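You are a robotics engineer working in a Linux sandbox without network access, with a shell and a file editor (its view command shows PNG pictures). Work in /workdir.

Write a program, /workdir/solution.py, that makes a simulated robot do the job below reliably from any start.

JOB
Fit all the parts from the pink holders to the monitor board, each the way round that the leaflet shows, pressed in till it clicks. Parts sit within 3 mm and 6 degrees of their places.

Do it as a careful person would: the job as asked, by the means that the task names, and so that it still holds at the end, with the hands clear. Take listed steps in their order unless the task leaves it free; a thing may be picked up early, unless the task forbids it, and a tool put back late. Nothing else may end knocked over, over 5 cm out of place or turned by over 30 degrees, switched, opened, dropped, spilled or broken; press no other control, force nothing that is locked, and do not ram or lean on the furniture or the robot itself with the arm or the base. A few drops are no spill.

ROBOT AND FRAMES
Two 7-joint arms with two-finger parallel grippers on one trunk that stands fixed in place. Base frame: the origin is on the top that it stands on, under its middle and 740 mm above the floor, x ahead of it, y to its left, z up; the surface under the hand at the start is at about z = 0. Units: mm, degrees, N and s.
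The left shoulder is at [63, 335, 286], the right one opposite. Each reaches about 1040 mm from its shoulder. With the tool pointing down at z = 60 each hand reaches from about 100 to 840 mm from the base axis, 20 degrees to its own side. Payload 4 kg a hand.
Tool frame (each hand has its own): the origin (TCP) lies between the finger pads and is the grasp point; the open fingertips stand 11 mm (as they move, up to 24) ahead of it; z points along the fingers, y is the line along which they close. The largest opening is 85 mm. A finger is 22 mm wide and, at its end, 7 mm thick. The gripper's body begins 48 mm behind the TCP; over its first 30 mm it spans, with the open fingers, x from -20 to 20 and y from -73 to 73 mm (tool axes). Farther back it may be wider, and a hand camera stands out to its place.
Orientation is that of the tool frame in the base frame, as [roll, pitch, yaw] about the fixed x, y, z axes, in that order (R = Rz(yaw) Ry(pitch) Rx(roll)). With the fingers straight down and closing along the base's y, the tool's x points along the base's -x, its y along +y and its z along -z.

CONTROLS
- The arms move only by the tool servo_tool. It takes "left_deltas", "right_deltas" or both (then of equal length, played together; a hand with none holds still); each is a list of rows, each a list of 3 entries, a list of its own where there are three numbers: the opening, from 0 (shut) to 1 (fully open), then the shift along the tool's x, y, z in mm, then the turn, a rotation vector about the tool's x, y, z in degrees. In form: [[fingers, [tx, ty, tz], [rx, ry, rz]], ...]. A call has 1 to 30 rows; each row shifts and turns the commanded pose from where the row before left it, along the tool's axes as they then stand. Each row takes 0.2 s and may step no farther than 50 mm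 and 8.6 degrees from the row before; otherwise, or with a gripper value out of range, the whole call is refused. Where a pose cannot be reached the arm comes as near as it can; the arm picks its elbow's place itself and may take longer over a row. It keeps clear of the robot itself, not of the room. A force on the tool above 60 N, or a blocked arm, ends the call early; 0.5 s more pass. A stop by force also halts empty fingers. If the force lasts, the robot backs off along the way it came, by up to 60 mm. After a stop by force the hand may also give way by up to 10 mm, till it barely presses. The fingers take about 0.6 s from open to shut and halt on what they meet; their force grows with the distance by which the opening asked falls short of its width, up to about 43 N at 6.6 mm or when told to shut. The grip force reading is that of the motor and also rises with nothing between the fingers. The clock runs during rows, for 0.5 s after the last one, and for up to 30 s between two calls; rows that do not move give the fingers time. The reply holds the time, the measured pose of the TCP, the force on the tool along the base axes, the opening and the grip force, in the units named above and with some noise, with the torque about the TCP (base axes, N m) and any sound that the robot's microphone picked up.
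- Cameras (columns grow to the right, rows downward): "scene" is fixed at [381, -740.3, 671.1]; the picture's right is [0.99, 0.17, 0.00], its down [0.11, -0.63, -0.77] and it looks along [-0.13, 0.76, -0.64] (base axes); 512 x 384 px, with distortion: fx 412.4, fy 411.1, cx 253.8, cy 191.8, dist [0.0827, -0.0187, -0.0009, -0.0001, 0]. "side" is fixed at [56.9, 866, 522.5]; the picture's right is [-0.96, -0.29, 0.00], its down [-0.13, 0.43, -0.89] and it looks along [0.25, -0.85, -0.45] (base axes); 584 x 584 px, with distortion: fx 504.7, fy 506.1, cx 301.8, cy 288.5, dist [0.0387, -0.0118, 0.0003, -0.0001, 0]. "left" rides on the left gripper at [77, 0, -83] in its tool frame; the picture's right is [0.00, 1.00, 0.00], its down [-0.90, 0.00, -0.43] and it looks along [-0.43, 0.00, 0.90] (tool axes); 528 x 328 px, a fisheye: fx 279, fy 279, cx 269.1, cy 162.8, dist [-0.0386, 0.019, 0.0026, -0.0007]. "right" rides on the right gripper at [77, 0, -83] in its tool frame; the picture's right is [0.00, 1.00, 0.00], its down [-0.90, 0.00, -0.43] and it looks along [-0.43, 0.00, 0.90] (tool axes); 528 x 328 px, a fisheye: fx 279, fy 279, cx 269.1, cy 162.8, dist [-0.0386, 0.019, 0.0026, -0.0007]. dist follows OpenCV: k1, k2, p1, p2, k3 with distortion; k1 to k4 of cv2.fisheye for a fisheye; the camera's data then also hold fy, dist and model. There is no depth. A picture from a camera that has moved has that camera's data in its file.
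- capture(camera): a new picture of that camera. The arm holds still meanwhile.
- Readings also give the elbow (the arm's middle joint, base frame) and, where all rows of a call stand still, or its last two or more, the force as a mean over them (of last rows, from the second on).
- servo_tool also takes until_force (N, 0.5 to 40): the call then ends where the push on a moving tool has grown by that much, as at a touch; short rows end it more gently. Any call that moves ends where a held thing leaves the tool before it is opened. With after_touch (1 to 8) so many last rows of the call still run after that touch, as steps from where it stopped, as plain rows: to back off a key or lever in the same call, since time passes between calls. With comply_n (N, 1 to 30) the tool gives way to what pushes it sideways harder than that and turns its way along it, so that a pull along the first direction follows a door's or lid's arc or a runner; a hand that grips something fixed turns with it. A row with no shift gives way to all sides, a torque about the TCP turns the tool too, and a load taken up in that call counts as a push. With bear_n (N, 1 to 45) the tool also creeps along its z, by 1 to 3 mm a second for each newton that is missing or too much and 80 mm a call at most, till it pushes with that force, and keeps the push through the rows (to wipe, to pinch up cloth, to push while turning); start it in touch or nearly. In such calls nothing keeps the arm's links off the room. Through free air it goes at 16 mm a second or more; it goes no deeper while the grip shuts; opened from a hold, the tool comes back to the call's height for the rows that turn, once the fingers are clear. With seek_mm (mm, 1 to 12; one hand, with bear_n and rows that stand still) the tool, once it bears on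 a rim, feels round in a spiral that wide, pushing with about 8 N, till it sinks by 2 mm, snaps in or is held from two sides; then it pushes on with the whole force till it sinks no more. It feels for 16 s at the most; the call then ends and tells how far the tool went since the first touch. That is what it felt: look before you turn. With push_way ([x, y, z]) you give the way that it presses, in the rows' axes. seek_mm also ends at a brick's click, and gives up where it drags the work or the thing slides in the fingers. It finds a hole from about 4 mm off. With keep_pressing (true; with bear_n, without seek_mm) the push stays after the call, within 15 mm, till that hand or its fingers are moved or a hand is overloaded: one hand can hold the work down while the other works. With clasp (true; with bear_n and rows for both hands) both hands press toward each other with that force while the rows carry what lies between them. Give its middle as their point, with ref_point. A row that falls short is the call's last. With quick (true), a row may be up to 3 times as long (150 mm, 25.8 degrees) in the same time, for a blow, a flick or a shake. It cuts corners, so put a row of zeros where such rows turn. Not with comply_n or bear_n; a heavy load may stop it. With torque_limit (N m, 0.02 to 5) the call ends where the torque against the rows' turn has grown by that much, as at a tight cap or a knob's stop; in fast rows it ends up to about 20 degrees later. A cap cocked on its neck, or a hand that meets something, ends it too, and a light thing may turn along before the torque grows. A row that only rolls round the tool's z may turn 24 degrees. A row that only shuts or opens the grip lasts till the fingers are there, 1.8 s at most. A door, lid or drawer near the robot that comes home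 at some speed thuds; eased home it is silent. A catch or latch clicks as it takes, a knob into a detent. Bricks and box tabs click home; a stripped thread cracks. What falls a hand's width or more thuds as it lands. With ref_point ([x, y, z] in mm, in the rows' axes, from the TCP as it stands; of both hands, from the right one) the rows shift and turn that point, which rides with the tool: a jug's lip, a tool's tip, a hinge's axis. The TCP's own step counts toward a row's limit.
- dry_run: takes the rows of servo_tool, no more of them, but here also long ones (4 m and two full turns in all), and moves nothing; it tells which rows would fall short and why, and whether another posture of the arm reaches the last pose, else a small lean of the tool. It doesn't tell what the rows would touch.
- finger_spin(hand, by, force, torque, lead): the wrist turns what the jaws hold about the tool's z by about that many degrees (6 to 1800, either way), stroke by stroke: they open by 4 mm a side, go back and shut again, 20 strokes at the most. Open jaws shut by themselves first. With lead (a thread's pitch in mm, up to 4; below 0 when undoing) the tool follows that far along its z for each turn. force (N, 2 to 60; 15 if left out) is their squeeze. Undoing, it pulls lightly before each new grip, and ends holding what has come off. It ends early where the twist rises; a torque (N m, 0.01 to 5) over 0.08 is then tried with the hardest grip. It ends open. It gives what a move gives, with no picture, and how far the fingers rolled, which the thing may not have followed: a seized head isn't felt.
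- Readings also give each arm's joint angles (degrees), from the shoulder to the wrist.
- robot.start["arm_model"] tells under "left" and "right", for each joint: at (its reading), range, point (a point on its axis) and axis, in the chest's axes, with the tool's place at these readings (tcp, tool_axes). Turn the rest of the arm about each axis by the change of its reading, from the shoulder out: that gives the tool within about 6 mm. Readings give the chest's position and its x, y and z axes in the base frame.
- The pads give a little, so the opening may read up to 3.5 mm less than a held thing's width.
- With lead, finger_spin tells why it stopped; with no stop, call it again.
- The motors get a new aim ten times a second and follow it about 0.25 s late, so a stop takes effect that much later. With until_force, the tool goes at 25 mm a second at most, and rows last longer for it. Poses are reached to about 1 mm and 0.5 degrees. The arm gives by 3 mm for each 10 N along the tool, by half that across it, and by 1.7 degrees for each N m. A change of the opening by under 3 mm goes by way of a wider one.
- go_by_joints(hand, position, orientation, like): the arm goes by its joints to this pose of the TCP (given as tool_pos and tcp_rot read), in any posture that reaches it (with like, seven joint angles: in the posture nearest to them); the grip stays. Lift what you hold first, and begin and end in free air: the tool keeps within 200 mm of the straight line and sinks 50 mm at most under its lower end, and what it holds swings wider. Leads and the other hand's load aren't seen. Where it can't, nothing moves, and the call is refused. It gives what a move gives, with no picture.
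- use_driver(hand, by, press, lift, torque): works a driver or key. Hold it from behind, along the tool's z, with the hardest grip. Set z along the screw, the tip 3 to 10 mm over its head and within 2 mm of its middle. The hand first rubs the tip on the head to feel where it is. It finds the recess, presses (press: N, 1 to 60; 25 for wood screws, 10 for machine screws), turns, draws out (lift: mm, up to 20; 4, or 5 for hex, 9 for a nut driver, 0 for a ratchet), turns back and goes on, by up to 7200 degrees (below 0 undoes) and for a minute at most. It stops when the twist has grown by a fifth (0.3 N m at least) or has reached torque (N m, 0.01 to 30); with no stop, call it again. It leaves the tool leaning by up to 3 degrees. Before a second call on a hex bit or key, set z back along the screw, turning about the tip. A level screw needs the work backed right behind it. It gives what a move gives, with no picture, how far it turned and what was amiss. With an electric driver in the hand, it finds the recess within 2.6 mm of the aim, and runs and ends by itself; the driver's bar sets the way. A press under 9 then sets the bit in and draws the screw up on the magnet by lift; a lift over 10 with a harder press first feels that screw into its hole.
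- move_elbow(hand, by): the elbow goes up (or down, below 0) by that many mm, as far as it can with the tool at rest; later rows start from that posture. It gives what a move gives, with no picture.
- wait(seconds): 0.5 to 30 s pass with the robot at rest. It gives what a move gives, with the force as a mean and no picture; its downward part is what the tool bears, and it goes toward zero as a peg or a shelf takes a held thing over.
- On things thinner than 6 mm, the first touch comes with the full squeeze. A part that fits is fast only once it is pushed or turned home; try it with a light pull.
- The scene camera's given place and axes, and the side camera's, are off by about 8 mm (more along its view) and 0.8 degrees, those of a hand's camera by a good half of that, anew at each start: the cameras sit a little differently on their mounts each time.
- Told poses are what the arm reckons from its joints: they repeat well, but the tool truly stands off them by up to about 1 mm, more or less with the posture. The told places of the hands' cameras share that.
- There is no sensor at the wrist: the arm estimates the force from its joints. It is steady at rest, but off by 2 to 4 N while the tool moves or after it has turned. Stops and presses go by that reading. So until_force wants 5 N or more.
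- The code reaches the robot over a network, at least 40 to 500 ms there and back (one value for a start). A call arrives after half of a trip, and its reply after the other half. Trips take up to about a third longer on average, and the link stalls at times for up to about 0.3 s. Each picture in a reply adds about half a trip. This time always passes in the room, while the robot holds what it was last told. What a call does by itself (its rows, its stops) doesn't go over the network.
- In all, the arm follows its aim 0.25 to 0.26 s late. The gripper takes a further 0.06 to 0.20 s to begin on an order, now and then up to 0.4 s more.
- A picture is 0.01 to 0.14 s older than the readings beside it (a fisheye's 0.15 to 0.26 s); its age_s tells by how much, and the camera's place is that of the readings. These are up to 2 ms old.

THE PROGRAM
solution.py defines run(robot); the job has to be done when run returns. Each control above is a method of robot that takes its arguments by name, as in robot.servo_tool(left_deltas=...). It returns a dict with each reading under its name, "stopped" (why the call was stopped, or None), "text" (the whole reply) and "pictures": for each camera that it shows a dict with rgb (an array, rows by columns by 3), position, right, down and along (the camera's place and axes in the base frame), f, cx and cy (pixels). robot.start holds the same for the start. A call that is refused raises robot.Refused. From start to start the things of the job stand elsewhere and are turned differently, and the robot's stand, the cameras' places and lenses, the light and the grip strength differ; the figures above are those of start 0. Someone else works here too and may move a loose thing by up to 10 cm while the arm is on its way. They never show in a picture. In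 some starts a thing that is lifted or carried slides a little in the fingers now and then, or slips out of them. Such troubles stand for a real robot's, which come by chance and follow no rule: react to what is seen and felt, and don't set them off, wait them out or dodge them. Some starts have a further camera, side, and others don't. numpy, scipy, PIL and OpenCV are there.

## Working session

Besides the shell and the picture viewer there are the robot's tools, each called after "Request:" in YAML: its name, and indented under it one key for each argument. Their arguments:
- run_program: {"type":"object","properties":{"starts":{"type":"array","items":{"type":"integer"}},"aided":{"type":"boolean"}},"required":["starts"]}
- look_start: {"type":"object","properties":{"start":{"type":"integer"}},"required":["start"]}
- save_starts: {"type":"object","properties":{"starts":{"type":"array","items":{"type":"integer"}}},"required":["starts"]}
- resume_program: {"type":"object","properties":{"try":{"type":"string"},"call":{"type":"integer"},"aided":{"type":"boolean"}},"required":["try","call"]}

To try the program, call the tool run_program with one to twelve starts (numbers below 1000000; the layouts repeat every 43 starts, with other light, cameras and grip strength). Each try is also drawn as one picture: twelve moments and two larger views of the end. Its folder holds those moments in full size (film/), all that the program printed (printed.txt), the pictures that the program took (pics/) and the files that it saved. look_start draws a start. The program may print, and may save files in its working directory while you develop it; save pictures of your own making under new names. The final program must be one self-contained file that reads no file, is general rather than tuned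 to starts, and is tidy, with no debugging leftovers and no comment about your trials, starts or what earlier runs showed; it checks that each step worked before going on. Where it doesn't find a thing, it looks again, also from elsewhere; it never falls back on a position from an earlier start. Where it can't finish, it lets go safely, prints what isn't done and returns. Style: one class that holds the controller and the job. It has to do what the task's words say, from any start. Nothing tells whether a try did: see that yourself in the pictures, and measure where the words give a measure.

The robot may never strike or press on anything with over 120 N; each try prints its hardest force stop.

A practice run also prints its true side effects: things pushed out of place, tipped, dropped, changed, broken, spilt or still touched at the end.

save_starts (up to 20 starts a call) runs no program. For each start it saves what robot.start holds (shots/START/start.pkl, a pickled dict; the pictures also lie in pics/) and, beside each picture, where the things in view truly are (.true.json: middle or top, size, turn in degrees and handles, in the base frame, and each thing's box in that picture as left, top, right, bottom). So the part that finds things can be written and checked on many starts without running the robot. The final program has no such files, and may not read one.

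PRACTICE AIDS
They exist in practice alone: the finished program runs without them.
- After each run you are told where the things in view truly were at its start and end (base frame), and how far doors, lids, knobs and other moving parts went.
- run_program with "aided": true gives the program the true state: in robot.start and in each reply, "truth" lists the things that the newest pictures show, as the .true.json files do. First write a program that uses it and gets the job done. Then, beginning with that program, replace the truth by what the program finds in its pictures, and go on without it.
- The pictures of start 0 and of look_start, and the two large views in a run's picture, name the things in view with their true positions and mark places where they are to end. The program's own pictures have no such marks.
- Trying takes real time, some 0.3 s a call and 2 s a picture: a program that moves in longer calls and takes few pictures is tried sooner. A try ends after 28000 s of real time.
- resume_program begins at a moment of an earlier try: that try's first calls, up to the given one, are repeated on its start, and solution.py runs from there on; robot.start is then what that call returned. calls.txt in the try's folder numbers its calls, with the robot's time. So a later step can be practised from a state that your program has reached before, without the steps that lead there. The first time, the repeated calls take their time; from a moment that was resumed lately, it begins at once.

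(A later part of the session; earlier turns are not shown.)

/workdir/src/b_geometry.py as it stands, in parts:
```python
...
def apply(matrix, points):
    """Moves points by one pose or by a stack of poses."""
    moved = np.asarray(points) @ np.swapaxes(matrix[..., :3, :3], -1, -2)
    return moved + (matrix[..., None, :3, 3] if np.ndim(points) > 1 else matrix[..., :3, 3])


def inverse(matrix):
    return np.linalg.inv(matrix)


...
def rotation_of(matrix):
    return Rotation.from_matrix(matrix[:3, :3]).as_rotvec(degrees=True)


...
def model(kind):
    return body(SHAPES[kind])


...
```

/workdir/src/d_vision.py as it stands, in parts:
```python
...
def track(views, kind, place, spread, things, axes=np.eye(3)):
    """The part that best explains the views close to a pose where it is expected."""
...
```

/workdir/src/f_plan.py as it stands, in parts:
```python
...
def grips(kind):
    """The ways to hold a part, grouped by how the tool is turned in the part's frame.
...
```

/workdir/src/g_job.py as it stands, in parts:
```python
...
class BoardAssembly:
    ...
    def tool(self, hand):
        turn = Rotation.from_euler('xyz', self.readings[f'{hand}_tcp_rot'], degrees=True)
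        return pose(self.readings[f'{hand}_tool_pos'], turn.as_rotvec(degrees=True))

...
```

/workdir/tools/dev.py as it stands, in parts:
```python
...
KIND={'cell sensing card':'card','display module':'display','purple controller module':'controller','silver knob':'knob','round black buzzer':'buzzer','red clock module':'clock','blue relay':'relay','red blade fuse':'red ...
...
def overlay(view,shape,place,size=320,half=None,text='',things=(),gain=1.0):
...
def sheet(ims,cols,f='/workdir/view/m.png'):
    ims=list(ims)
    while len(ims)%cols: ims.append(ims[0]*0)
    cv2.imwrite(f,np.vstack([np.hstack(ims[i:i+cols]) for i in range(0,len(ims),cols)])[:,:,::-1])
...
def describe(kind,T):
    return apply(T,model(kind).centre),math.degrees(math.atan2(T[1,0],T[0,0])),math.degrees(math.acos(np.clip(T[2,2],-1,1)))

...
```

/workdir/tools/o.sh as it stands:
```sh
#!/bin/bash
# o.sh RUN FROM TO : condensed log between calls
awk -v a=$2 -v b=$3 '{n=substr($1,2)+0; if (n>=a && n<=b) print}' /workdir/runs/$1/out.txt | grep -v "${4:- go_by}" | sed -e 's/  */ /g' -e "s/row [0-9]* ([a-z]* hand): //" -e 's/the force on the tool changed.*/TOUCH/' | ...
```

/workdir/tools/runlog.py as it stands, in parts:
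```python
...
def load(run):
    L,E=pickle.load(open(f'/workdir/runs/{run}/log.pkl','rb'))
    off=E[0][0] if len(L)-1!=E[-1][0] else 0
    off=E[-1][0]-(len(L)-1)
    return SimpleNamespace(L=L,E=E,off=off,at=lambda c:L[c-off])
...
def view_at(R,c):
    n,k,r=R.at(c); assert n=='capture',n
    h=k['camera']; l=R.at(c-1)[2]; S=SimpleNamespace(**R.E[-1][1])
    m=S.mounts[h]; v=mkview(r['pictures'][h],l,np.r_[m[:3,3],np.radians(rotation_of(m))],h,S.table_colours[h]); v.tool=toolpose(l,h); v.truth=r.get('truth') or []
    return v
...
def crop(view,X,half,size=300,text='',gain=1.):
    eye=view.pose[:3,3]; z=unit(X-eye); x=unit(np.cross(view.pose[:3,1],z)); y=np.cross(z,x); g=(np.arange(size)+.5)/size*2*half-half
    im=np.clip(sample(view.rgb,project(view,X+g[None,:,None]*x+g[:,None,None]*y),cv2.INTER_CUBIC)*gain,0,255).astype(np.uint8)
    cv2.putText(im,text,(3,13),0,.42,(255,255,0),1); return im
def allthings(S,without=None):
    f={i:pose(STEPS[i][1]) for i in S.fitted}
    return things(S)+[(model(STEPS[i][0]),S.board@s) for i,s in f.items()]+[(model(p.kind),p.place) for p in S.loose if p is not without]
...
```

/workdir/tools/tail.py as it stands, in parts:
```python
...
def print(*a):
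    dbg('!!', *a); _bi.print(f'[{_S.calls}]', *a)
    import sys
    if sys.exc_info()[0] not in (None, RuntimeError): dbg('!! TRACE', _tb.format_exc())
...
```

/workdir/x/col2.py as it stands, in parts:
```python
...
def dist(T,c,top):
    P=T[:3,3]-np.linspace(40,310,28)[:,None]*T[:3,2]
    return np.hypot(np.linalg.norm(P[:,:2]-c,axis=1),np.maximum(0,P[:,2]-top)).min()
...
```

```bash
cd /workdir; tools/o.sh 026_start20 572 612 | cut -c1-200; echo; tools/o.sh 026_start3 590 630 | cut -c1-200
```

```text
[572] servo l {'until_force': 7} t 1327.4 [478.0, -321.9, 21.5] F [2.1, -1.2, -0.4] op 33.2 0.1 
[573] servo l {'until_force': 5} t 1329.1 [478.5, -321.6, 21.3] F [-1.3, -0.4, 2.2] op 33.2 0.1 TOUCH
[574] servo l t 1331.1 [478.5, -321.7, 21.8] F [-1.5, -0.1, 1.9] op 19.2 9.6 [-1.34, -0.12, 2.27] 
[575] servo l t 1333.9 [478.2, -321.3, 88.6] F [-2.3, 1.6, 0.8] op 19.2 9.5 [-2.26, 1.94, 1.01] 
[579] track yellow fuse q 0.34 e 0.36 [267. -88.4 80.5] yaw -87.9 tilt 31 | err [ 3. -1.4 1.5] yaw 90.0 tilt 2 moved [0.7 2.4 4. ] [31.1 0.2 2.3] 0.1s
[579] refit_board [304.9 3.9 1. ] [0.22, 0.41, 0.39] 0.1s
[580] servo l {'until_force': 7} t 1349.5 [253.1, -87.6, 64.4] F [0.5, 0.0, 1.4] op 19.2 9.3 
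[581] servo l t 1351.5 [253.1, -87.6, 64.5] F [1.0, -0.3, 1.7] op 19.2 24.6 [0.64, 0.09, 1.63] 
[583] track yellow fuse q 0.58 e 0.30 [264.1 -89.3 38.7] yaw -89.7 tilt 1 | err [ 4.1 -1.3 -0.3] yaw 88.0 tilt 28 moved [ 0.2 0.5 -0. ] [-0. 0.3 -0.1] 0.1s
[583] refit_board [306.6 3.6 -0.2] [0.16, -0.13, -0.42] 0.1s
[584] servo l t 1354.9 [253.4, -87.6, 62.6] F [-1.1, -0.1, 1.4] op 19.2 24.6 [-0.77, 0.15, 1.32] 
[584] seated [253.1 -87. 52.8] off [ 0.3 -0.6 9.8] [-0.1 -0.1 0.2]
[585] servo l {'until_force': 6} t 1358.5 [253.2, -87.3, 54.2] F [0.9, -0.3, 3.5] op 19.2 25.0 
[586] servo l {'bear_n': 9, 'push_way': [-0.02, 0.02, 1.0]} t 1360.9 [253.3, -87.7, 54.1] F [1.2, 2.2, 8.9] op 19.2 24.6 [1.13, 2.68, 8.8] 
[587] servo l {'bear_n': 14, 'push_way': [-0.02, 0.02, 1.0]} t 1363.2 [253.7, -88.1, 52.6] F [1.5, 1.0, 12.3] op 19.2 24.8 [1.0, 2.55, 12.41] 
[588] servo l {'bear_n': 18, 'push_way': [-0.02, 0.02, 1.0]} t 1365.6 [254.3, -88.9, 49.5] F [0.1, 3.9, 18.6] op 19.2 24.9 [0.95, 3.6, 16.54] 
[588] press False off [ 1.2 -1.9 -3.3] 21.2s
[590] track yellow fuse q 0.46 e 0.46 [266.1 -90.9 24. ] yaw -90.8 tilt 2 | err [ 7.1 -1.9 -4. ] yaw 87.0 tilt 42 moved [0. 0.9 0.3] [ 2.1 0. -0.1] 0.1s
[591] servo l t 1370.0 [254.3, -88.9, 49.5] F [3.4, -0.2, -0.6] op 23.1 0.1 [2.81, -0.18, -0.18] 
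[592] servo l t 1372.4 [253.4, -85.5, 82.3] F [2.5, 0.7, -0.9] op 23.1 0.0 [2.98, 0.72, -0.52] 
[592] !! yellow fuse: it is in its socket but has not clicked
[592] ===== 11 yellow fuse real 1620 s
[593] servo l t 1375.1 [253.6, -85.7, 92.3] F [0.6, 1.9, -1.6] op 23.1 0.1 [0.64, 1.22, -0.62] 
[594] servo l t 1377.6 [253.6, -85.6, 92.0] F [0.8, 2.3, -1.2] op 84.8 0.1 [0.69, 2.35, -1.55] 
[603] refit_board [306.6 4.4 -1. ] [-0.25, -0.2, -0.02] 0.7s
[603] track yellow fuse q 0.40 e 0.30 [257.9 -90. 23.3] yaw -92.1 tilt 2 | err [ 4.9 -1. 1.3] yaw 90.0 tilt 50 moved [ 1.4 -6.7 -3.8] [ 2.1 -1. -2. ] 0.2s
[603] fit_part yellow fuse q 0.86 e 0.55 [253.4 -89.5 22.5] yaw -88.5 tilt 51 | err [ 0.4 -0.5 0.5] yaw 90.0 tilt 50 1.3s
[603] choose_grip direct True right cost 5.0 w 18 lean 7.5 tilts 44 8 open 23.0 tip [ 0. 7.9 10.2] to [264.6 -88.6 17.6] 1.5s
[606] servo r t 1400.0 [179.8, -600.0, 319.7] F [1.8, -0.3, -0.2] op 23.1 0.0 [1.9, -0.23, -0.44] 
[609] track yellow fuse q 0.62 e 0.39 [252.4 -89.2 22.5] yaw 91.4 tilt 51 | err [-0.6 -0.2 0.5] yaw 90.0 tilt 50 moved [ 0.4 0.7 -0.8] [-0. -0.1 -0.1] 0.2s
[610] servo r {'until_force': 7} t 1408.5 [264.6, -90.5, 76.9] F [-0.4, 1.1, 1.6] op 23.1 0.0 
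[611] servo r {'until_force': 7} t 1410.9 [264.8, -89.4, 46.8] F [0.5, -1.9, -0.5] op 23.1 0.0 
[612] servo r t 1412.9 [264.8, -89.5, 46.9] F [0.3, -1.7, -0.7] op 19.2 9.5 [0.3, -1.68, -0.53] 

[590] servo l {'until_force': 7} t 1229.4 [229.4, -294.3, 22.8] F [-0.3, 0.1, 0.1] op 32.8 0.1 
[591] servo l {'until_force': 5} t 1231.1 [229.2, -294.2, 21.8] F [1.3, 0.3, 1.3] op 32.8 0.0 TOUCH
[592] servo l t 1233.1 [228.9, -294.3, 22.2] F [0.8, 0.4, 2.3] op 19.2 15.9 [0.53, 0.46, 2.19] 
[593] servo l t 1235.6 [229.0, -294.1, 88.5] F [1.2, -1.5, -1.5] op 19.2 15.4 [1.74, -1.22, -1.2] 
[599] track yellow fuse q 0.42 e 0.51 [311.6 -39.4 75.9] yaw -89.9 tilt 1 | err [ 1.6 -0.4 -2.1] yaw 90.0 tilt 3 moved [ 0. 0.1 -0.1] [-0.8 0.4 -0.1] 0.1s
[599] refit_board [354.8 53. 0.5] [0.06, -0.08, -0.06] 0.1s
[600] servo l {'until_force': 7} t 1252.7 [291.3, -39.2, 60.3] F [0.2, -1.3, 1.9] op 19.2 15.5 
[601] servo l t 1254.4 [291.3, -39.2, 60.3] F [0.6, -0.9, 1.9] op 19.2 40.2 [0.51, -1.23, 1.98] 
[603] track yellow fuse q 0.39 e 0.42 [316.5 -40.1 42.8] yaw -88.4 tilt 28 | err [ 5.5 -1.1 0.8] yaw 90.0 tilt 3 moved [0.5 4.6 2.9] [27.8 0. 2. ] 0.1s
[603] refit_board [354.7 52.6 1. ] [0.31, -0.29, -0.67] 0.2s
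[604] servo l t 1258.7 [297.9, -38.7, 65.5] F [2.9, -2.0, -1.2] op 19.2 40.0 [2.64, -1.87, -1.34] 
[604] seated [297.6 -38.2 55.6] off [ 0.3 -0.5 9.9] [0.1 0.1 0. ]
[605] servo l {'until_force': 6} t 1261.8 [297.4, -37.5, 54.6] F [-0.8, 0.6, 1.8] op 19.2 40.0 
[606] servo l {'bear_n': 9, 'push_way': [0.04, 0.01, 1.0]} t 1264.0 [297.5, -38.1, 49.9] F [-2.4, 1.2, 7.8] op 19.2 39.6 [-1.9, 1.21, 6.01] 
[606] press False off [-0.1 0.1 -5.7] 11.2s
[608] track yellow fuse q 0.45 e 0.42 [311.1 -39.9 22.5] yaw -90.8 tilt 4 | err [ 5.1 -0.9 -1.5] yaw 87.0 tilt 25 moved [-0.2 -0.4 -0.2] [-3.9 0.1 -0.2] 0.1s
[609] servo l t 1267.5 [297.4, -38.2, 50.3] F [-1.0, 0.8, 0.8] op 22.8 0.1 [-1.19, 0.91, 1.33] 
[610] servo l t 1269.7 [297.4, -36.6, 88.7] F [-1.7, 0.9, -0.1] op 22.8 0.0 [-1.19, 0.35, 0.11] 
[610] !! yellow fuse: it is in its socket but has not clicked
[610] ===== 11 yellow fuse real 1500 s
[611] servo l t 1272.1 [297.8, -36.4, 91.5] F [-0.1, 1.0, 1.1] op 22.8 0.2 [-0.28, 0.8, 0.7] 
[612] servo l t 1274.1 [297.7, -36.3, 91.4] F [-0.5, 0.2, 1.7] op 84.8 0.0 [-0.08, 0.46, 1.51] 
[622] refit_board [355.3 53.5 0.4] [-0.02, -0.04, 0.03] 0.3s
[622] track yellow fuse q 0.45 e 0.53 [314.3 -38.5 15.8] yaw -87.9 tilt 5 | err [23.3 -0.5 -2.2] yaw 89.0 tilt 88 moved [ -0.9 1. -11.3] [-4. -2.3 2. ] 0.1s
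[622] fit_part yellow fuse q 0.89 e 0.51 [298. -38.2 19.6] yaw 88.6 tilt 90 | err [ 7. -0.2 1.6] yaw 89.0 tilt 88 0.6s
[622] choose_grip direct False right cost 2.3 w 18 lean 90.0 tilts 0 0 open 33.0 tip [-0. -1. 14.1] to [ 559.8 -131.8 2. ] 3.2s
[625] servo r t 1302.5 [180.0, -599.8, 320.1] F [-2.0, 1.7, -4.0] op 32.8 0.1 [-2.02, 1.44, -4.03] 
[629] track yellow fuse q 0.92 e 0.42 [296.7 -38.4 19.6] yaw -91.7 tilt 90 | err [ 5.7 -0.4 1.6] yaw 89.0 tilt 88 moved [0.2 0. 1.3] [ 0. -0.3 0. ] 0.1s
[630] servo r {'until_force': 7} t 1314.4 [292.3, -38.3, 72.8] F [0.5, 0.3, -0.4] op 32.8 0.1 
```

```bash
cd /workdir; cat > x/held.py <<'E'
from runlog import *
import os
# collects every aim view with the state before it
out=[]
for run in sorted(os.listdir('runs')):
    if run[:3]<'024' or not os.path.exists(f'runs/{run}/log.pkl'): continue
    R=load(run)
    for c,st in R.E:
        S=SimpleNamespace(**st)
        if S.held is None or c+2-R.off>=len(R.L): continue
        if R.at(c+1)[0]=='wait' and R.at(c+2)[0]=='capture' and R.at(c+2)[1]['camera']==S.held.hand:
            v=view_at(R,c+2); P=v.tool@inverse(S.held.tool); cen=apply(P,model(S.held.kind).centre)
            ts=[t for t in v.truth if KIND.get(t['name'])==S.held.kind]
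            if not ts: continue
            t=min(ts,key=lambda t:math.dist(t['centre'],cen))
            v.smooth=None; v.rgb=v.rgb.astype(np.float16)
            S.bench=None
            out.append((run,c+2,v,S,t))
pickle.dump(out,open('x/held.pkl','wb')); print(len(out)); print(out[0][4])
E
tools/py x/held.py; cat > x/held2.py <<'E'
from runlog import *
D=pickle.load(open('x/held.pkl','rb')); ims=[]
for run,c,v,S,t in D:
    if 'fuse' not in S.held.kind: continue
    v.rgb=np.float32(v.rgb); v.smooth=np.sqrt(cv2.GaussianBlur(v.rgb,(0,0),0.5)+8); k=S.held.kind; P=v.tool@inverse(S.held.tool)
    s=track([v],k,P,(1.5,.5,.8,1,5,1),allthings(S),v.tool[:3,:3]); mv=rotation_of(inverse(v.tool)@s.place@inverse(P)@v.tool)
    lean=grips(k)[S.held.key[1]].lean
    print(run,c,k[:3],'w',round(S.held.width),'lean',lean,'prior tilt %.0f'%describe(k,P)[2],'est %.0f'%describe(k,s.place)[2],'true',t['tilt'],'rot %.0f'%mv[1],'q %.2f e %.2f'%(s.quality,s.edges),'err prior',(describe(k,P)[0]-t['centre']).round(1),'est',(describe(k,s.place)[0]-t['centre']).round(1))
    if abs(mv[1])>12 and len(ims)<12: ims+= [overlay(v,model(k),P,260,22,f'{run} {c} prior'),overlay(v,model(k),s.place,260,22,'est'),crop(v,apply(P,model(k).centre),22,260)]
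sheet(ims,6)
E
tools/py x/held2.py | awk '{r=$0} /./{print}' | cut -c5- | head -150
```

```text
Traceback (most recent call last):
  File "/workdir/x/held.py", line 12, in <module>
    v=view_at(R,c+2); P=v.tool@inverse(S.held.tool); cen=apply(P,model(S.held.kind).centre)
  File "/workdir/tools/runlog.py", line 13, in view_at
    m=S.mounts[h]; v=mkview(r['pictures'][h],l,np.r_[m[:3,3],np.radians(rotation_of(m))],h,S.table_colours[h]); v.tool=toolpose(l,h); v.truth=r.get('truth') or []
                                                                                           ~~~~~~~~~~~~~~~^^^
KeyError: 'left'
Traceback (most recent call last):
  File "/workdir/x/held2.py", line 2, in <module>
    D=pickle.load(open('x/held.pkl','rb')); ims=[]
                  ~~~~^^^^^^^^^^^^^^^^^^^
FileNotFoundError: [Errno 2] No such file or directory: 'x/held.pkl'
```

View /workdir/view/m.png

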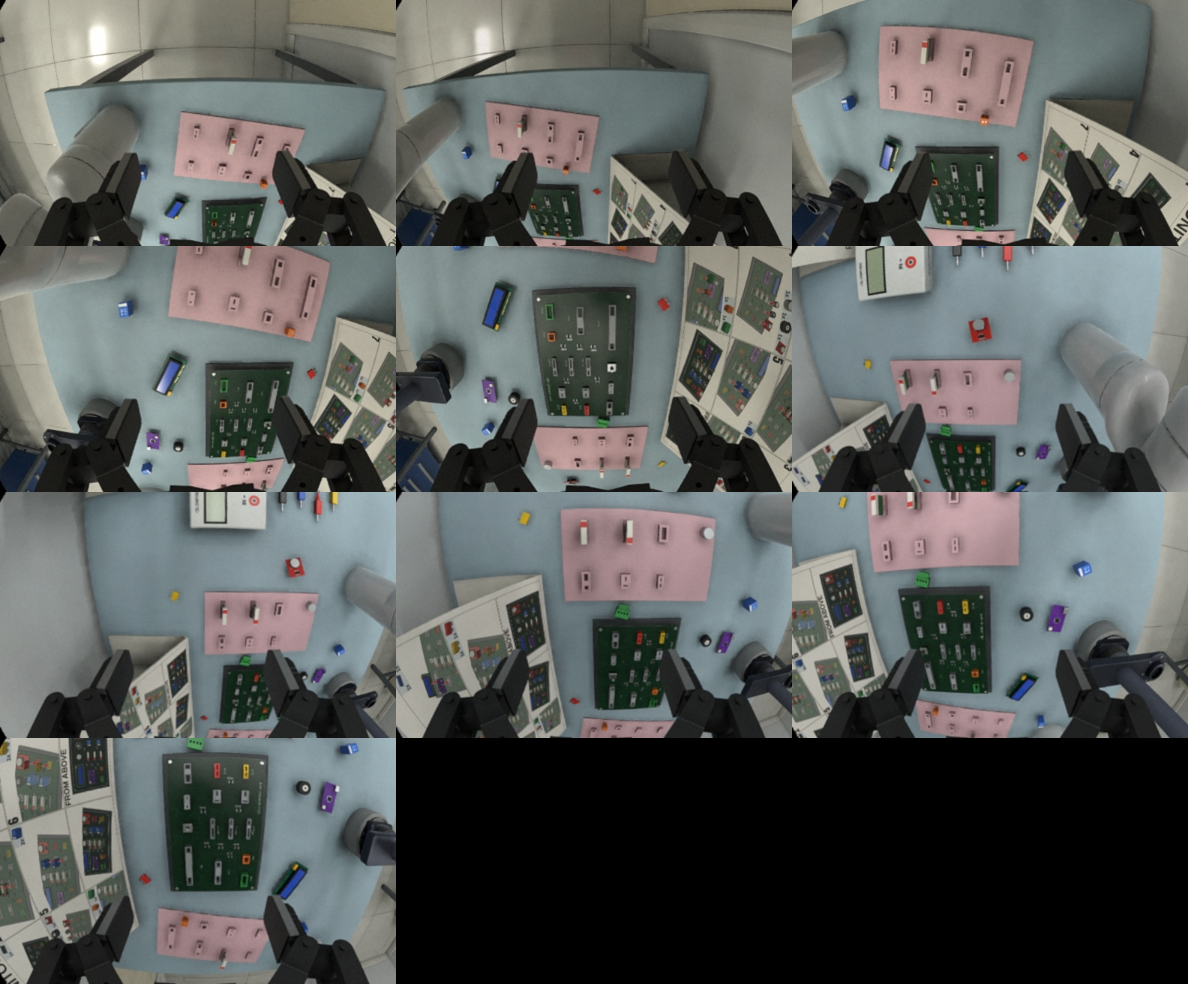

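```bash
cd /workdir; sed -i "s/if run\[:3\]<'024' or/if run[:3]<'024' or run=='025_start31' or/" x/held.py; tools/py x/held.py;  tools/py x/held2.py | cut -c2- | awk 'NR%1==0' | sed 's/_start/_/; s/  */ /g' | head -130
```

```text
625
{'name': 'cell sensing card', 'centre': [360.0, 52.0, 85.0], 'size': [34.0, 8.0, 37.0], 'yaw': -90.0, 'tilt': 0, 'foot_top_z': [67.0, 104.0]}
24_16 488 red w 18 lean -30.0 prior tilt 0 est 9 true 6 rot -10 q 0.70 e 0.63 err prior [ 1.9 -0.8 -0.9] est [ 0.6 -0.5 0.1]
24_16 492 red w 18 lean -30.0 prior tilt 0 est 1 true 3 rot -1 q 0.83 e 0.57 err prior [1.2 0.4 0.4] est [1.5 0.4 0.3]
24_16 552 yel w 18 lean -37.5 prior tilt 0 est 5 true 5 rot -5 q 0.57 e 0.53 err prior [-0.6 0.2 0.3] est [-1.2 -1. -0.2]
24_16 556 yel w 18 lean -37.5 prior tilt 0 est 2 true 1 rot -2 q 0.70 e 0.63 err prior [-1.4 -0.8 0.9] est [-2. -0.9 0.6]
24_16 571 yel w 18 lean -37.5 prior tilt 0 est 6 true 12 rot 6 q 0.60 e 0.40 err prior [0. 2. 0.8] est [0.6 2.4 0.9]
24_16 575 yel w 18 lean -37.5 prior tilt 0 est 10 true 6 rot -10 q 0.56 e 0.52 err prior [1. 2.1 0.5] est [-1.4 0.3 -0.5]
24_16 590 yel w 18 lean -37.5 prior tilt 0 est 5 true 11 rot 5 q 0.64 e 0.42 err prior [-0.4 2.7 1.1] est [0.3 2.6 1.2]
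24_16 594 yel w 18 lean -37.5 prior tilt 0 est 1 true 6 rot -1 q 0.51 e 0.39 err prior [0.5 2.2 1.7] est [0.8 1.8 1.6]
24_27 509 red w 18 lean -30.0 prior tilt 0 est 5 true 2 rot -5 q 0.70 e 0.63 err prior [-0.8 0.7 0.5] est [-0.6 0.9 0.2]
24_27 513 red w 18 lean -30.0 prior tilt 0 est 2 true 3 rot -2 q 0.70 e 0.48 err prior [ 0.4 0.1 -0.1] est [ 0.4 0.3 -0.1]
24_27 569 yel w 18 lean -30.0 prior tilt 0 est 5 true 2 rot -5 q 0.66 e 0.58 err prior [-0.3 -0.7 -1.4] est [-1.3 0. -0.5]
24_27 573 yel w 18 lean -30.0 prior tilt 0 est 1 true 4 rot -1 q 0.64 e 0.57 err prior [-1.5 0.6 -0.6] est [-1.3 0.6 -0.5]
24_42 522 red w 18 lean -30.0 prior tilt 0 est 4 true 2 rot -5 q 0.73 e 0.67 err prior [-0. 0.2 0.7] est [0.2 1.2 0.3]
24_42 526 red w 18 lean -30.0 prior tilt 0 est 1 true 2 rot -1 q 0.75 e 0.63 err prior [0.7 0.9 0.6] est [0.7 0.9 0.6]
24_42 588 yel w 18 lean -30.0 prior tilt 0 est 3 true 2 rot -2 q 0.68 e 0.62 err prior [ 0.3 1. -0.2] est [ 0.2 0.6 -0.4]
24_42 592 yel w 18 lean -30.0 prior tilt 0 est 1 true 1 rot -1 q 0.58 e 0.53 err prior [ 0.5 0.3 -0.8] est [ 0.3 0.4 -1. ]
25_12 480 red w 18 lean -30.0 prior tilt 0 est 3 true 2 rot -3 q 0.69 e 0.66 err prior [-0.1 0.2 -0.8] est [-0.2 0.4 -0.6]
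25_12 484 red w 18 lean -30.0 prior tilt 0 est 1 true 1 rot -1 q 0.69 e 0.61 err prior [-0.1 0.3 -0.3] est [ 0.2 0.5 -0.4]
25_14 594 red w 18 lean -30.0 prior tilt 0 est 5 true 2 rot -5 q 0.54 e 0.65 err prior [ 1.2 1. -0.6] est [ 0.6 0.4 -0.9]
25_14 598 red w 18 lean -30.0 prior tilt 0 est 3 true 3 rot -3 q 0.68 e 0.61 err prior [-0. 0. -0.5] est [ 0.1 0. -0.3]
25_14 677 yel w 18 lean -30.0 prior tilt 0 est 5 true 3 rot -6 q 0.65 e 0.59 err prior [-0.6 -0.2 -0. ] est [-0.5 -0.6 -0.1]
25_14 681 yel w 18 lean -30.0 prior tilt 0 est 1 true 3 rot 0 q 0.61 e 0.56 err prior [-0.3 0.2 -0.3] est [-0. -0.3 -0.3]
25_25 557 red w 18 lean -30.0 prior tilt 0 est 4 true 2 rot -4 q 0.62 e 0.70 err prior [ 1.1 -0.2 -0.7] est [ 0.9 0.4 -0.4]
25_25 561 red w 18 lean -30.0 prior tilt 0 est 2 true 2 rot -2 q 0.59 e 0.58 err prior [ 0.8 1. -0.2] est [ 0.9 0.9 -0. ]
25_25 623 yel w 18 lean -30.0 prior tilt 0 est 3 true 2 rot -3 q 0.39 e 0.39 err prior [ 1.2 0.4 -1.5] est [ 2.1 0.2 -0.7]
25_25 627 yel w 18 lean -30.0 prior tilt 0 est 1 true 1 rot -1 q 0.55 e 0.54 err prior [ 1.8 0.4 -0.6] est [ 1.4 -0.9 -0.8]
25_34 652 red w 18 lean -30.0 prior tilt 0 est 3 true 2 rot -3 q 0.72 e 0.69 err prior [-1.4 -0.2 0.3] est [-0.2 -0.4 -0.6]
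25_34 656 red w 18 lean -30.0 prior tilt 0 est 2 true 1 rot -2 q 0.80 e 0.66 err prior [ 0.1 0.1 -0.4] est [-0. -0.1 -0.2]
25_34 717 yel w 18 lean -30.0 prior tilt 0 est 4 true 2 rot -4 q 0.53 e 0.52 err prior [ 0. 0.7 -2.2] est [-0.8 -0.3 -1.2]
25_34 721 yel w 18 lean -30.0 prior tilt 0 est 1 true 1 rot -1 q 0.58 e 0.56 err prior [-1.1 0.1 -0.5] est [-0.5 0.2 -0.6]
25_35 595 red w 18 lean -30.0 prior tilt 0 est 4 true 2 rot -5 q 0.85 e 0.73 err prior [-0.6 0.8 -0.6] est [-0.4 1.3 -0.8]
25_35 599 red w 18 lean -30.0 prior tilt 0 est 2 true 2 rot -2 q 0.92 e 0.68 err prior [ 0.1 1.2 -1. ] est [ 0.3 1.5 -1.1]
25_35 664 yel w 18 lean -30.0 prior tilt 0 est 4 true 3 rot -4 q 0.42 e 0.36 err prior [ 1.8 -1.6 -1.3] est [ 2. -1.5 -0.8]
25_35 668 yel w 18 lean -30.0 prior tilt 0 est 1 true 3 rot -1 q 0.40 e 0.32 err prior [ 3. -0.6 -1. ] est [ 2.9 -0.4 -1. ]
25_35 680 yel w 18 lean -30.0 prior tilt 0 est 20 true 20 rot 20 q 0.74 e 0.57 err prior [-5.7 -0.5 -2.6] est [-3.5 1. -5.1]
25_35 684 yel w 18 lean -30.0 prior tilt 0 est 0 true 1 rot 0 q 0.52 e 0.51 err prior [-4.7 1.7 -3.5] est [-5. 1.5 -3.1]
25_35 741 yel w 18 lean -37.5 prior tilt 0 est 3 true 3 rot -3 q 0.43 e 0.39 err prior [1.5 0.1 0.8] est [0.8 0.7 0.2]
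25_35 745 yel w 18 lean -37.5 prior tilt 0 est 2 true 2 rot -2 q 0.56 e 0.49 err prior [ 1.3 -0.1 0.3] est [0.9 0.1 0.2]
25_38 503 red w 18 lean -30.0 prior tilt 0 est 5 true 2 rot -5 q 0.74 e 0.64 err prior [-0.9 0.1 -2. ] est [-1.8 -0.1 -1. ]
25_38 507 red w 18 lean -30.0 prior tilt 0 est 0 true 3 rot -0 q 0.85 e 0.62 err prior [-1.5 -0.7 -0.9] est [-1.1 -0.7 -0.8]
25_38 541 yel w 18 lean -30.0 prior tilt 0 est 6 true 2 rot -6 q 0.81 e 0.53 err prior [-0.2 -0.4 0.7] est [ 0. -0.7 0.3]
25_38 545 yel w 18 lean -30.0 prior tilt 0 est 1 true 4 rot -1 q 0.69 e 0.48 err prior [-0.7 -1. -0.4] est [-1. -0.9 -0.2]
26_1 457 red w 18 lean -30.0 prior tilt 0 est 4 true 2 rot -4 q 0.65 e 0.57 err prior [-0. -1.1 -1.3] est [-1. 0.3 -0.5]
26_1 461 red w 18 lean -30.0 prior tilt 0 est 1 true 2 rot -1 q 0.77 e 0.58 err prior [-1.9 0.7 0.1] est [-1.8 1. 0.2]
26_1 497 yel w 18 lean -30.0 prior tilt 0 est 5 true 3 rot -5 q 0.52 e 0.52 err prior [-1. 0.7 -0.9] est [-0.5 0.7 -1.1]
26_1 501 yel w 18 lean -30.0 prior tilt 0 est 0 true 3 rot -0 q 0.53 e 0.55 err prior [-0.1 0.6 -0.8] est [-0. 0.5 -0.7]
26_18 459 red w 18 lean -30.0 prior tilt 0 est 4 true 2 rot -4 q 0.81 e 0.71 err prior [-0.5 -0.4 -1.7] est [-1.4 0.2 -0.9]
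26_18 463 red w 18 lean -30.0 prior tilt 0 est 1 true 2 rot -0 q 0.75 e 0.62 err prior [-1.3 0.3 -0.8] est [-1.1 0.1 -0.8]
26_18 498 yel w 18 lean -30.0 prior tilt 0 est 8 true 4 rot -8 q 0.71 e 0.61 err prior [ 3. 0.4 -0.1] est [2.3 0.1 0.5]
26_18 502 yel w 18 lean -30.0 prior tilt 0 est 2 true 4 rot 2 q 0.60 e 0.54 err prior [ 2.5 0.2 -0. ] est [ 2.8 0.4 -0.1]
26_2 484 red w 18 lean -30.0 prior tilt 0 est 5 true 3 rot -5 q 0.58 e 0.62 err prior [ 1.4 0.9 -0.8] est [ 1.2 1. -0.7]
26_2 488 red w 18 lean -30.0 prior tilt 0 est 1 true 2 rot -1 q 0.66 e 0.56 err prior [ 0.7 0.8 -0.8] est [ 0.8 0.9 -0.9]
26_2 552 yel w 18 lean -30.0 prior tilt 0 est 3 true 2 rot -3 q 0.63 e 0.58 err prior [0.2 0.5 0.5] est [-0.9 0.6 -0.2]
26_2 556 yel w 18 lean -30.0 prior tilt 0 est 3 true 2 rot 2 q 0.69 e 0.58 err prior [-1.2 0.2 -0.2] est [-1.4 0.3 -0. ]
26_2 570 yel w 18 lean -30.0 prior tilt 0 est 3 true 2 rot -3 q 0.65 e 0.59 err prior [1.8 0.4 0.5] est [1.5 0.9 0.8]
26_2 574 yel w 18 lean -30.0 prior tilt 0 est 1 true 4 rot -1 q 0.61 e 0.57 err prior [1.1 1. 1. ] est [1.2 1.3 1.1]
26_20 514 red w 18 lean -30.0 prior tilt 0 est 6 true 2 rot -6 q 0.68 e 0.67 err prior [-0.7 -0.2 0.4] est [ 0. -0.3 -0.4]
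26_20 518 red w 18 lean -30.0 prior tilt 0 est 1 true 3 rot -1 q 0.66 e 0.51 err prior [ 0.7 -0.1 0. ] est [ 0.7 -0.2 0.1]
26_20 579 yel w 18 lean -30.0 prior tilt 0 est 31 true 2 rot -31 q 0.34 e 0.36 err prior [ 0.6 -0.7 -2.5] est [ 3. -1.4 1.5]
26_20 583 yel w 18 lean -30.0 prior tilt 0 est 0 true 28 rot 0 q 0.58 e 0.30 err prior [ 3.6 -1.1 -0.2] est [ 4.1 -1.4 -0.3]
26_20 617 yel w 18 lean 7.5 prior tilt 0 est 1 true 1 rot 1 q 0.74 e 0.35 err prior [ 2.4 -0.2 -0.6] est [ 1.2 -0.6 -0.7]
26_20 621 yel w 18 lean 7.5 prior tilt 0 est 1 true 0 rot 1 q 0.80 e 0.49 err prior [ 0.4 -0.9 -0.9] est [-0.2 -1. -0.3]
26_23 481 red w 18 lean -30.0 prior tilt 0 est 7 true 3 rot -7 q 0.53 e 0.50 err prior [-0.9 0.8 -0.4] est [-2.7 -1.2 -1.2]
26_23 485 red w 18 lean -30.0 prior tilt 0 est 1 true 5 rot 1 q 0.85 e 0.56 err prior [-2.5 -1.4 -1.5] est [-2.1 -1.4 -1.5]
26_23 610 yel w 18 lean -30.0 prior tilt 0 est 1 true 2 rot 1 q 0.36 e 0.47 err prior [ 1. 0.5 -2. ] est [ 1. -0.7 -2.5]
26_23 614 yel w 18 lean -30.0 prior tilt 0 est 3 true 4 rot 3 q 0.36 e 0.45 err prior [ 1.2 -1.4 -2.8] est [ 1.1 -1.7 -2.9]
26_3 535 red w 18 lean -30.0 prior tilt 0 est 4 true 2 rot -4 q 0.72 e 0.63 err prior [-0.9 0.5 -1.4] est [-0.7 0.3 -1.7]
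26_3 539 red w 18 lean -30.0 prior tilt 0 est 1 true 2 rot -1 q 0.84 e 0.57 err prior [-0.7 -0.1 -1. ] est [-0.8 0.4 -0.8]
26_3 599 yel w 18 lean -30.0 prior tilt 0 est 1 true 3 rot 1 q 0.42 e 0.51 err prior [ 1.5 -0.4 -2. ] est [ 1.6 -0.4 -2.1]
26_3 603 yel w 18 lean -30.0 prior tilt 0 est 28 true 3 rot -28 q 0.39 e 0.42 err prior [ 1. -0.6 -2.1] est [ 5.5 -1.1 0.8]
26_3 692 yel w 18 lean -30.0 prior tilt 0 est 4 true 2 rot -4 q 0.69 e 0.64 err prior [-0.2 0.4 -0.4] est [ 0.4 -0.3 -0.9]
26_3 696 yel w 18 lean -30.0 prior tilt 0 est 2 true 2 rot -2 q 0.73 e 0.69 err prior [ 0.2 -0.6 -0.5] est [ 0.1 -1. -0.2]
26_31 520 red w 18 lean -30.0 prior tilt 0 est 4 true 3 rot -4 q 0.73 e 0.65 err prior [-0.3 -0.5 -2.1] est [-1.1 -0.7 -1.2]
26_31 524 red w 18 lean -30.0 prior tilt 0 est 1 true 2 rot -1 q 0.68 e 0.58 err prior [-1.1 -0.2 -1.4] est [-0.7 -0.4 -1.5]
26_31 566 yel w 18 lean -30.0 prior tilt 0 est 5 true 2 rot -5 q 0.69 e 0.61 err prior [-0.1 -0.4 -1.3] est [-0.7 -1.1 -0.6]
26_31 570 yel w 18 lean -30.0 prior tilt 0 est 0 true 3 rot 0 q 0.66 e 0.58 err prior [-0.9 -0.5 -0.5] est [-0.6 -0.8 -0.4]
26_4 550 red w 18 lean -30.0 prior tilt 0 est 3 true 2 rot -3 q 0.67 e 0.62 err prior [-0.3 -0.6 -0.7] est [ 0.2 -0.4 -0.8]
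26_4 554 red w 18 lean -30.0 prior tilt 0 est 2 true 1 rot -2 q 0.62 e 0.51 err prior [ 0. 0.1 -0.8] est [ 0.2 0.1 -0.6]
26_4 614 yel w 18 lean -30.0 prior tilt 0 est 2 true 2 rot -2 q 0.55 e 0.53 err prior [ 1.2 -0.1 -0.7] est [ 1.1 -0.9 -0.6]
26_4 618 yel w 18 lean -30.0 prior tilt 0 est 0 true 1 rot 0 q 0.67 e 0.64 err prior [ 0.4 -1.3 -1. ] est [-0.1 -1.1 -0.9]
26_40 518 red w 18 lean -30.0 prior tilt 0 est 23 true 4 rot -23 q 0.29 e 0.30 err prior [-0.1 1.3 1.8] est [-1.2 1.3 -1.4]
26_40 522 red w 18 lean -30.0 prior tilt 0 est 3 true 20 rot 4 q 0.62 e 0.44 err prior [-1. 0.9 -2. ] est [-0.7 -0. -2.1]
26_6 517 red w 18 lean -30.0 prior tilt 0 est 7 true 2 rot -7 q 0.66 e 0.53 err prior [-0.6 0.1 1.5] est [-0.3 1.5 0.8]
26_6 521 red w 18 lean -30.0 prior tilt 0 est 1 true 5 rot -1 q 0.66 e 0.48 err prior [-0.1 1.5 0.5] est [0.1 1.8 0.4]
26_6 580 yel w 18 lean -30.0 prior tilt 0 est 6 true 2 rot -6 q 0.61 e 0.52 err prior [-1.2 -0.4 -0.4] est [-1.7 1. -0.2]
26_6 584 yel w 18 lean -30.0 prior tilt 0 est 3 true 3 rot -2 q 0.59 e 0.51 err prior [-2.2 1.8 -0.2] est [-2.4 2.1 -0.1]
26_7 539 red w 18 lean -30.0 prior tilt 0 est 3 true 3 rot -3 q 0.69 e 0.64 err prior [-1. 0.1 -0.7] est [-0.7 -0.3 -0.7]
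26_7 543 red w 18 lean -30.0 prior tilt 0 est 1 true 0 rot -1 q 0.59 e 0.59 err prior [-0.4 0.2 -0.6] est [-0. 0. -0.6]
26_7 654 yel w 18 lean -30.0 prior tilt 0 est 5 true 4 rot -5 q 0.73 e 0.69 err prior [-0.3 0.6 -0.2] est [-0.6 0. -0.1]
26_7 658 yel w 18 lean -30.0 prior tilt 0 est 1 true 2 rot -0 q 0.61 e 0.64 err prior [-0.4 -0.5 -0.5] est [-0.5 -0.6 -0.4]
26_8 664 red w 18 lean -37.5 prior tilt 0 est 2 true 2 rot -2 q 0.63 e 0.65 err prior [-0.2 -0.3 -1. ] est [-0.3 -0.5 -0.7]
26_8 668 red w 18 lean -37.5 prior tilt 0 est 1 true 0 rot 0 q 0.63 e 0.55 err prior [-0.3 -0.2 -1. ] est [-0.1 -0.1 -0.7]
26_8 730 yel w 18 lean -30.0 prior tilt 0 est 7 true 4 rot -7 q 0.65 e 0.56 err prior [-1.3 0.2 -1. ] est [-0.7 -0.8 -0.5]
26_8 734 yel w 18 lean -30.0 prior tilt 0 est 1 true 4 rot 1 q 0.55 e 0.53 err prior [-0.8 -1.3 0.1] est [-1.1 -1.4 -0.2]
```

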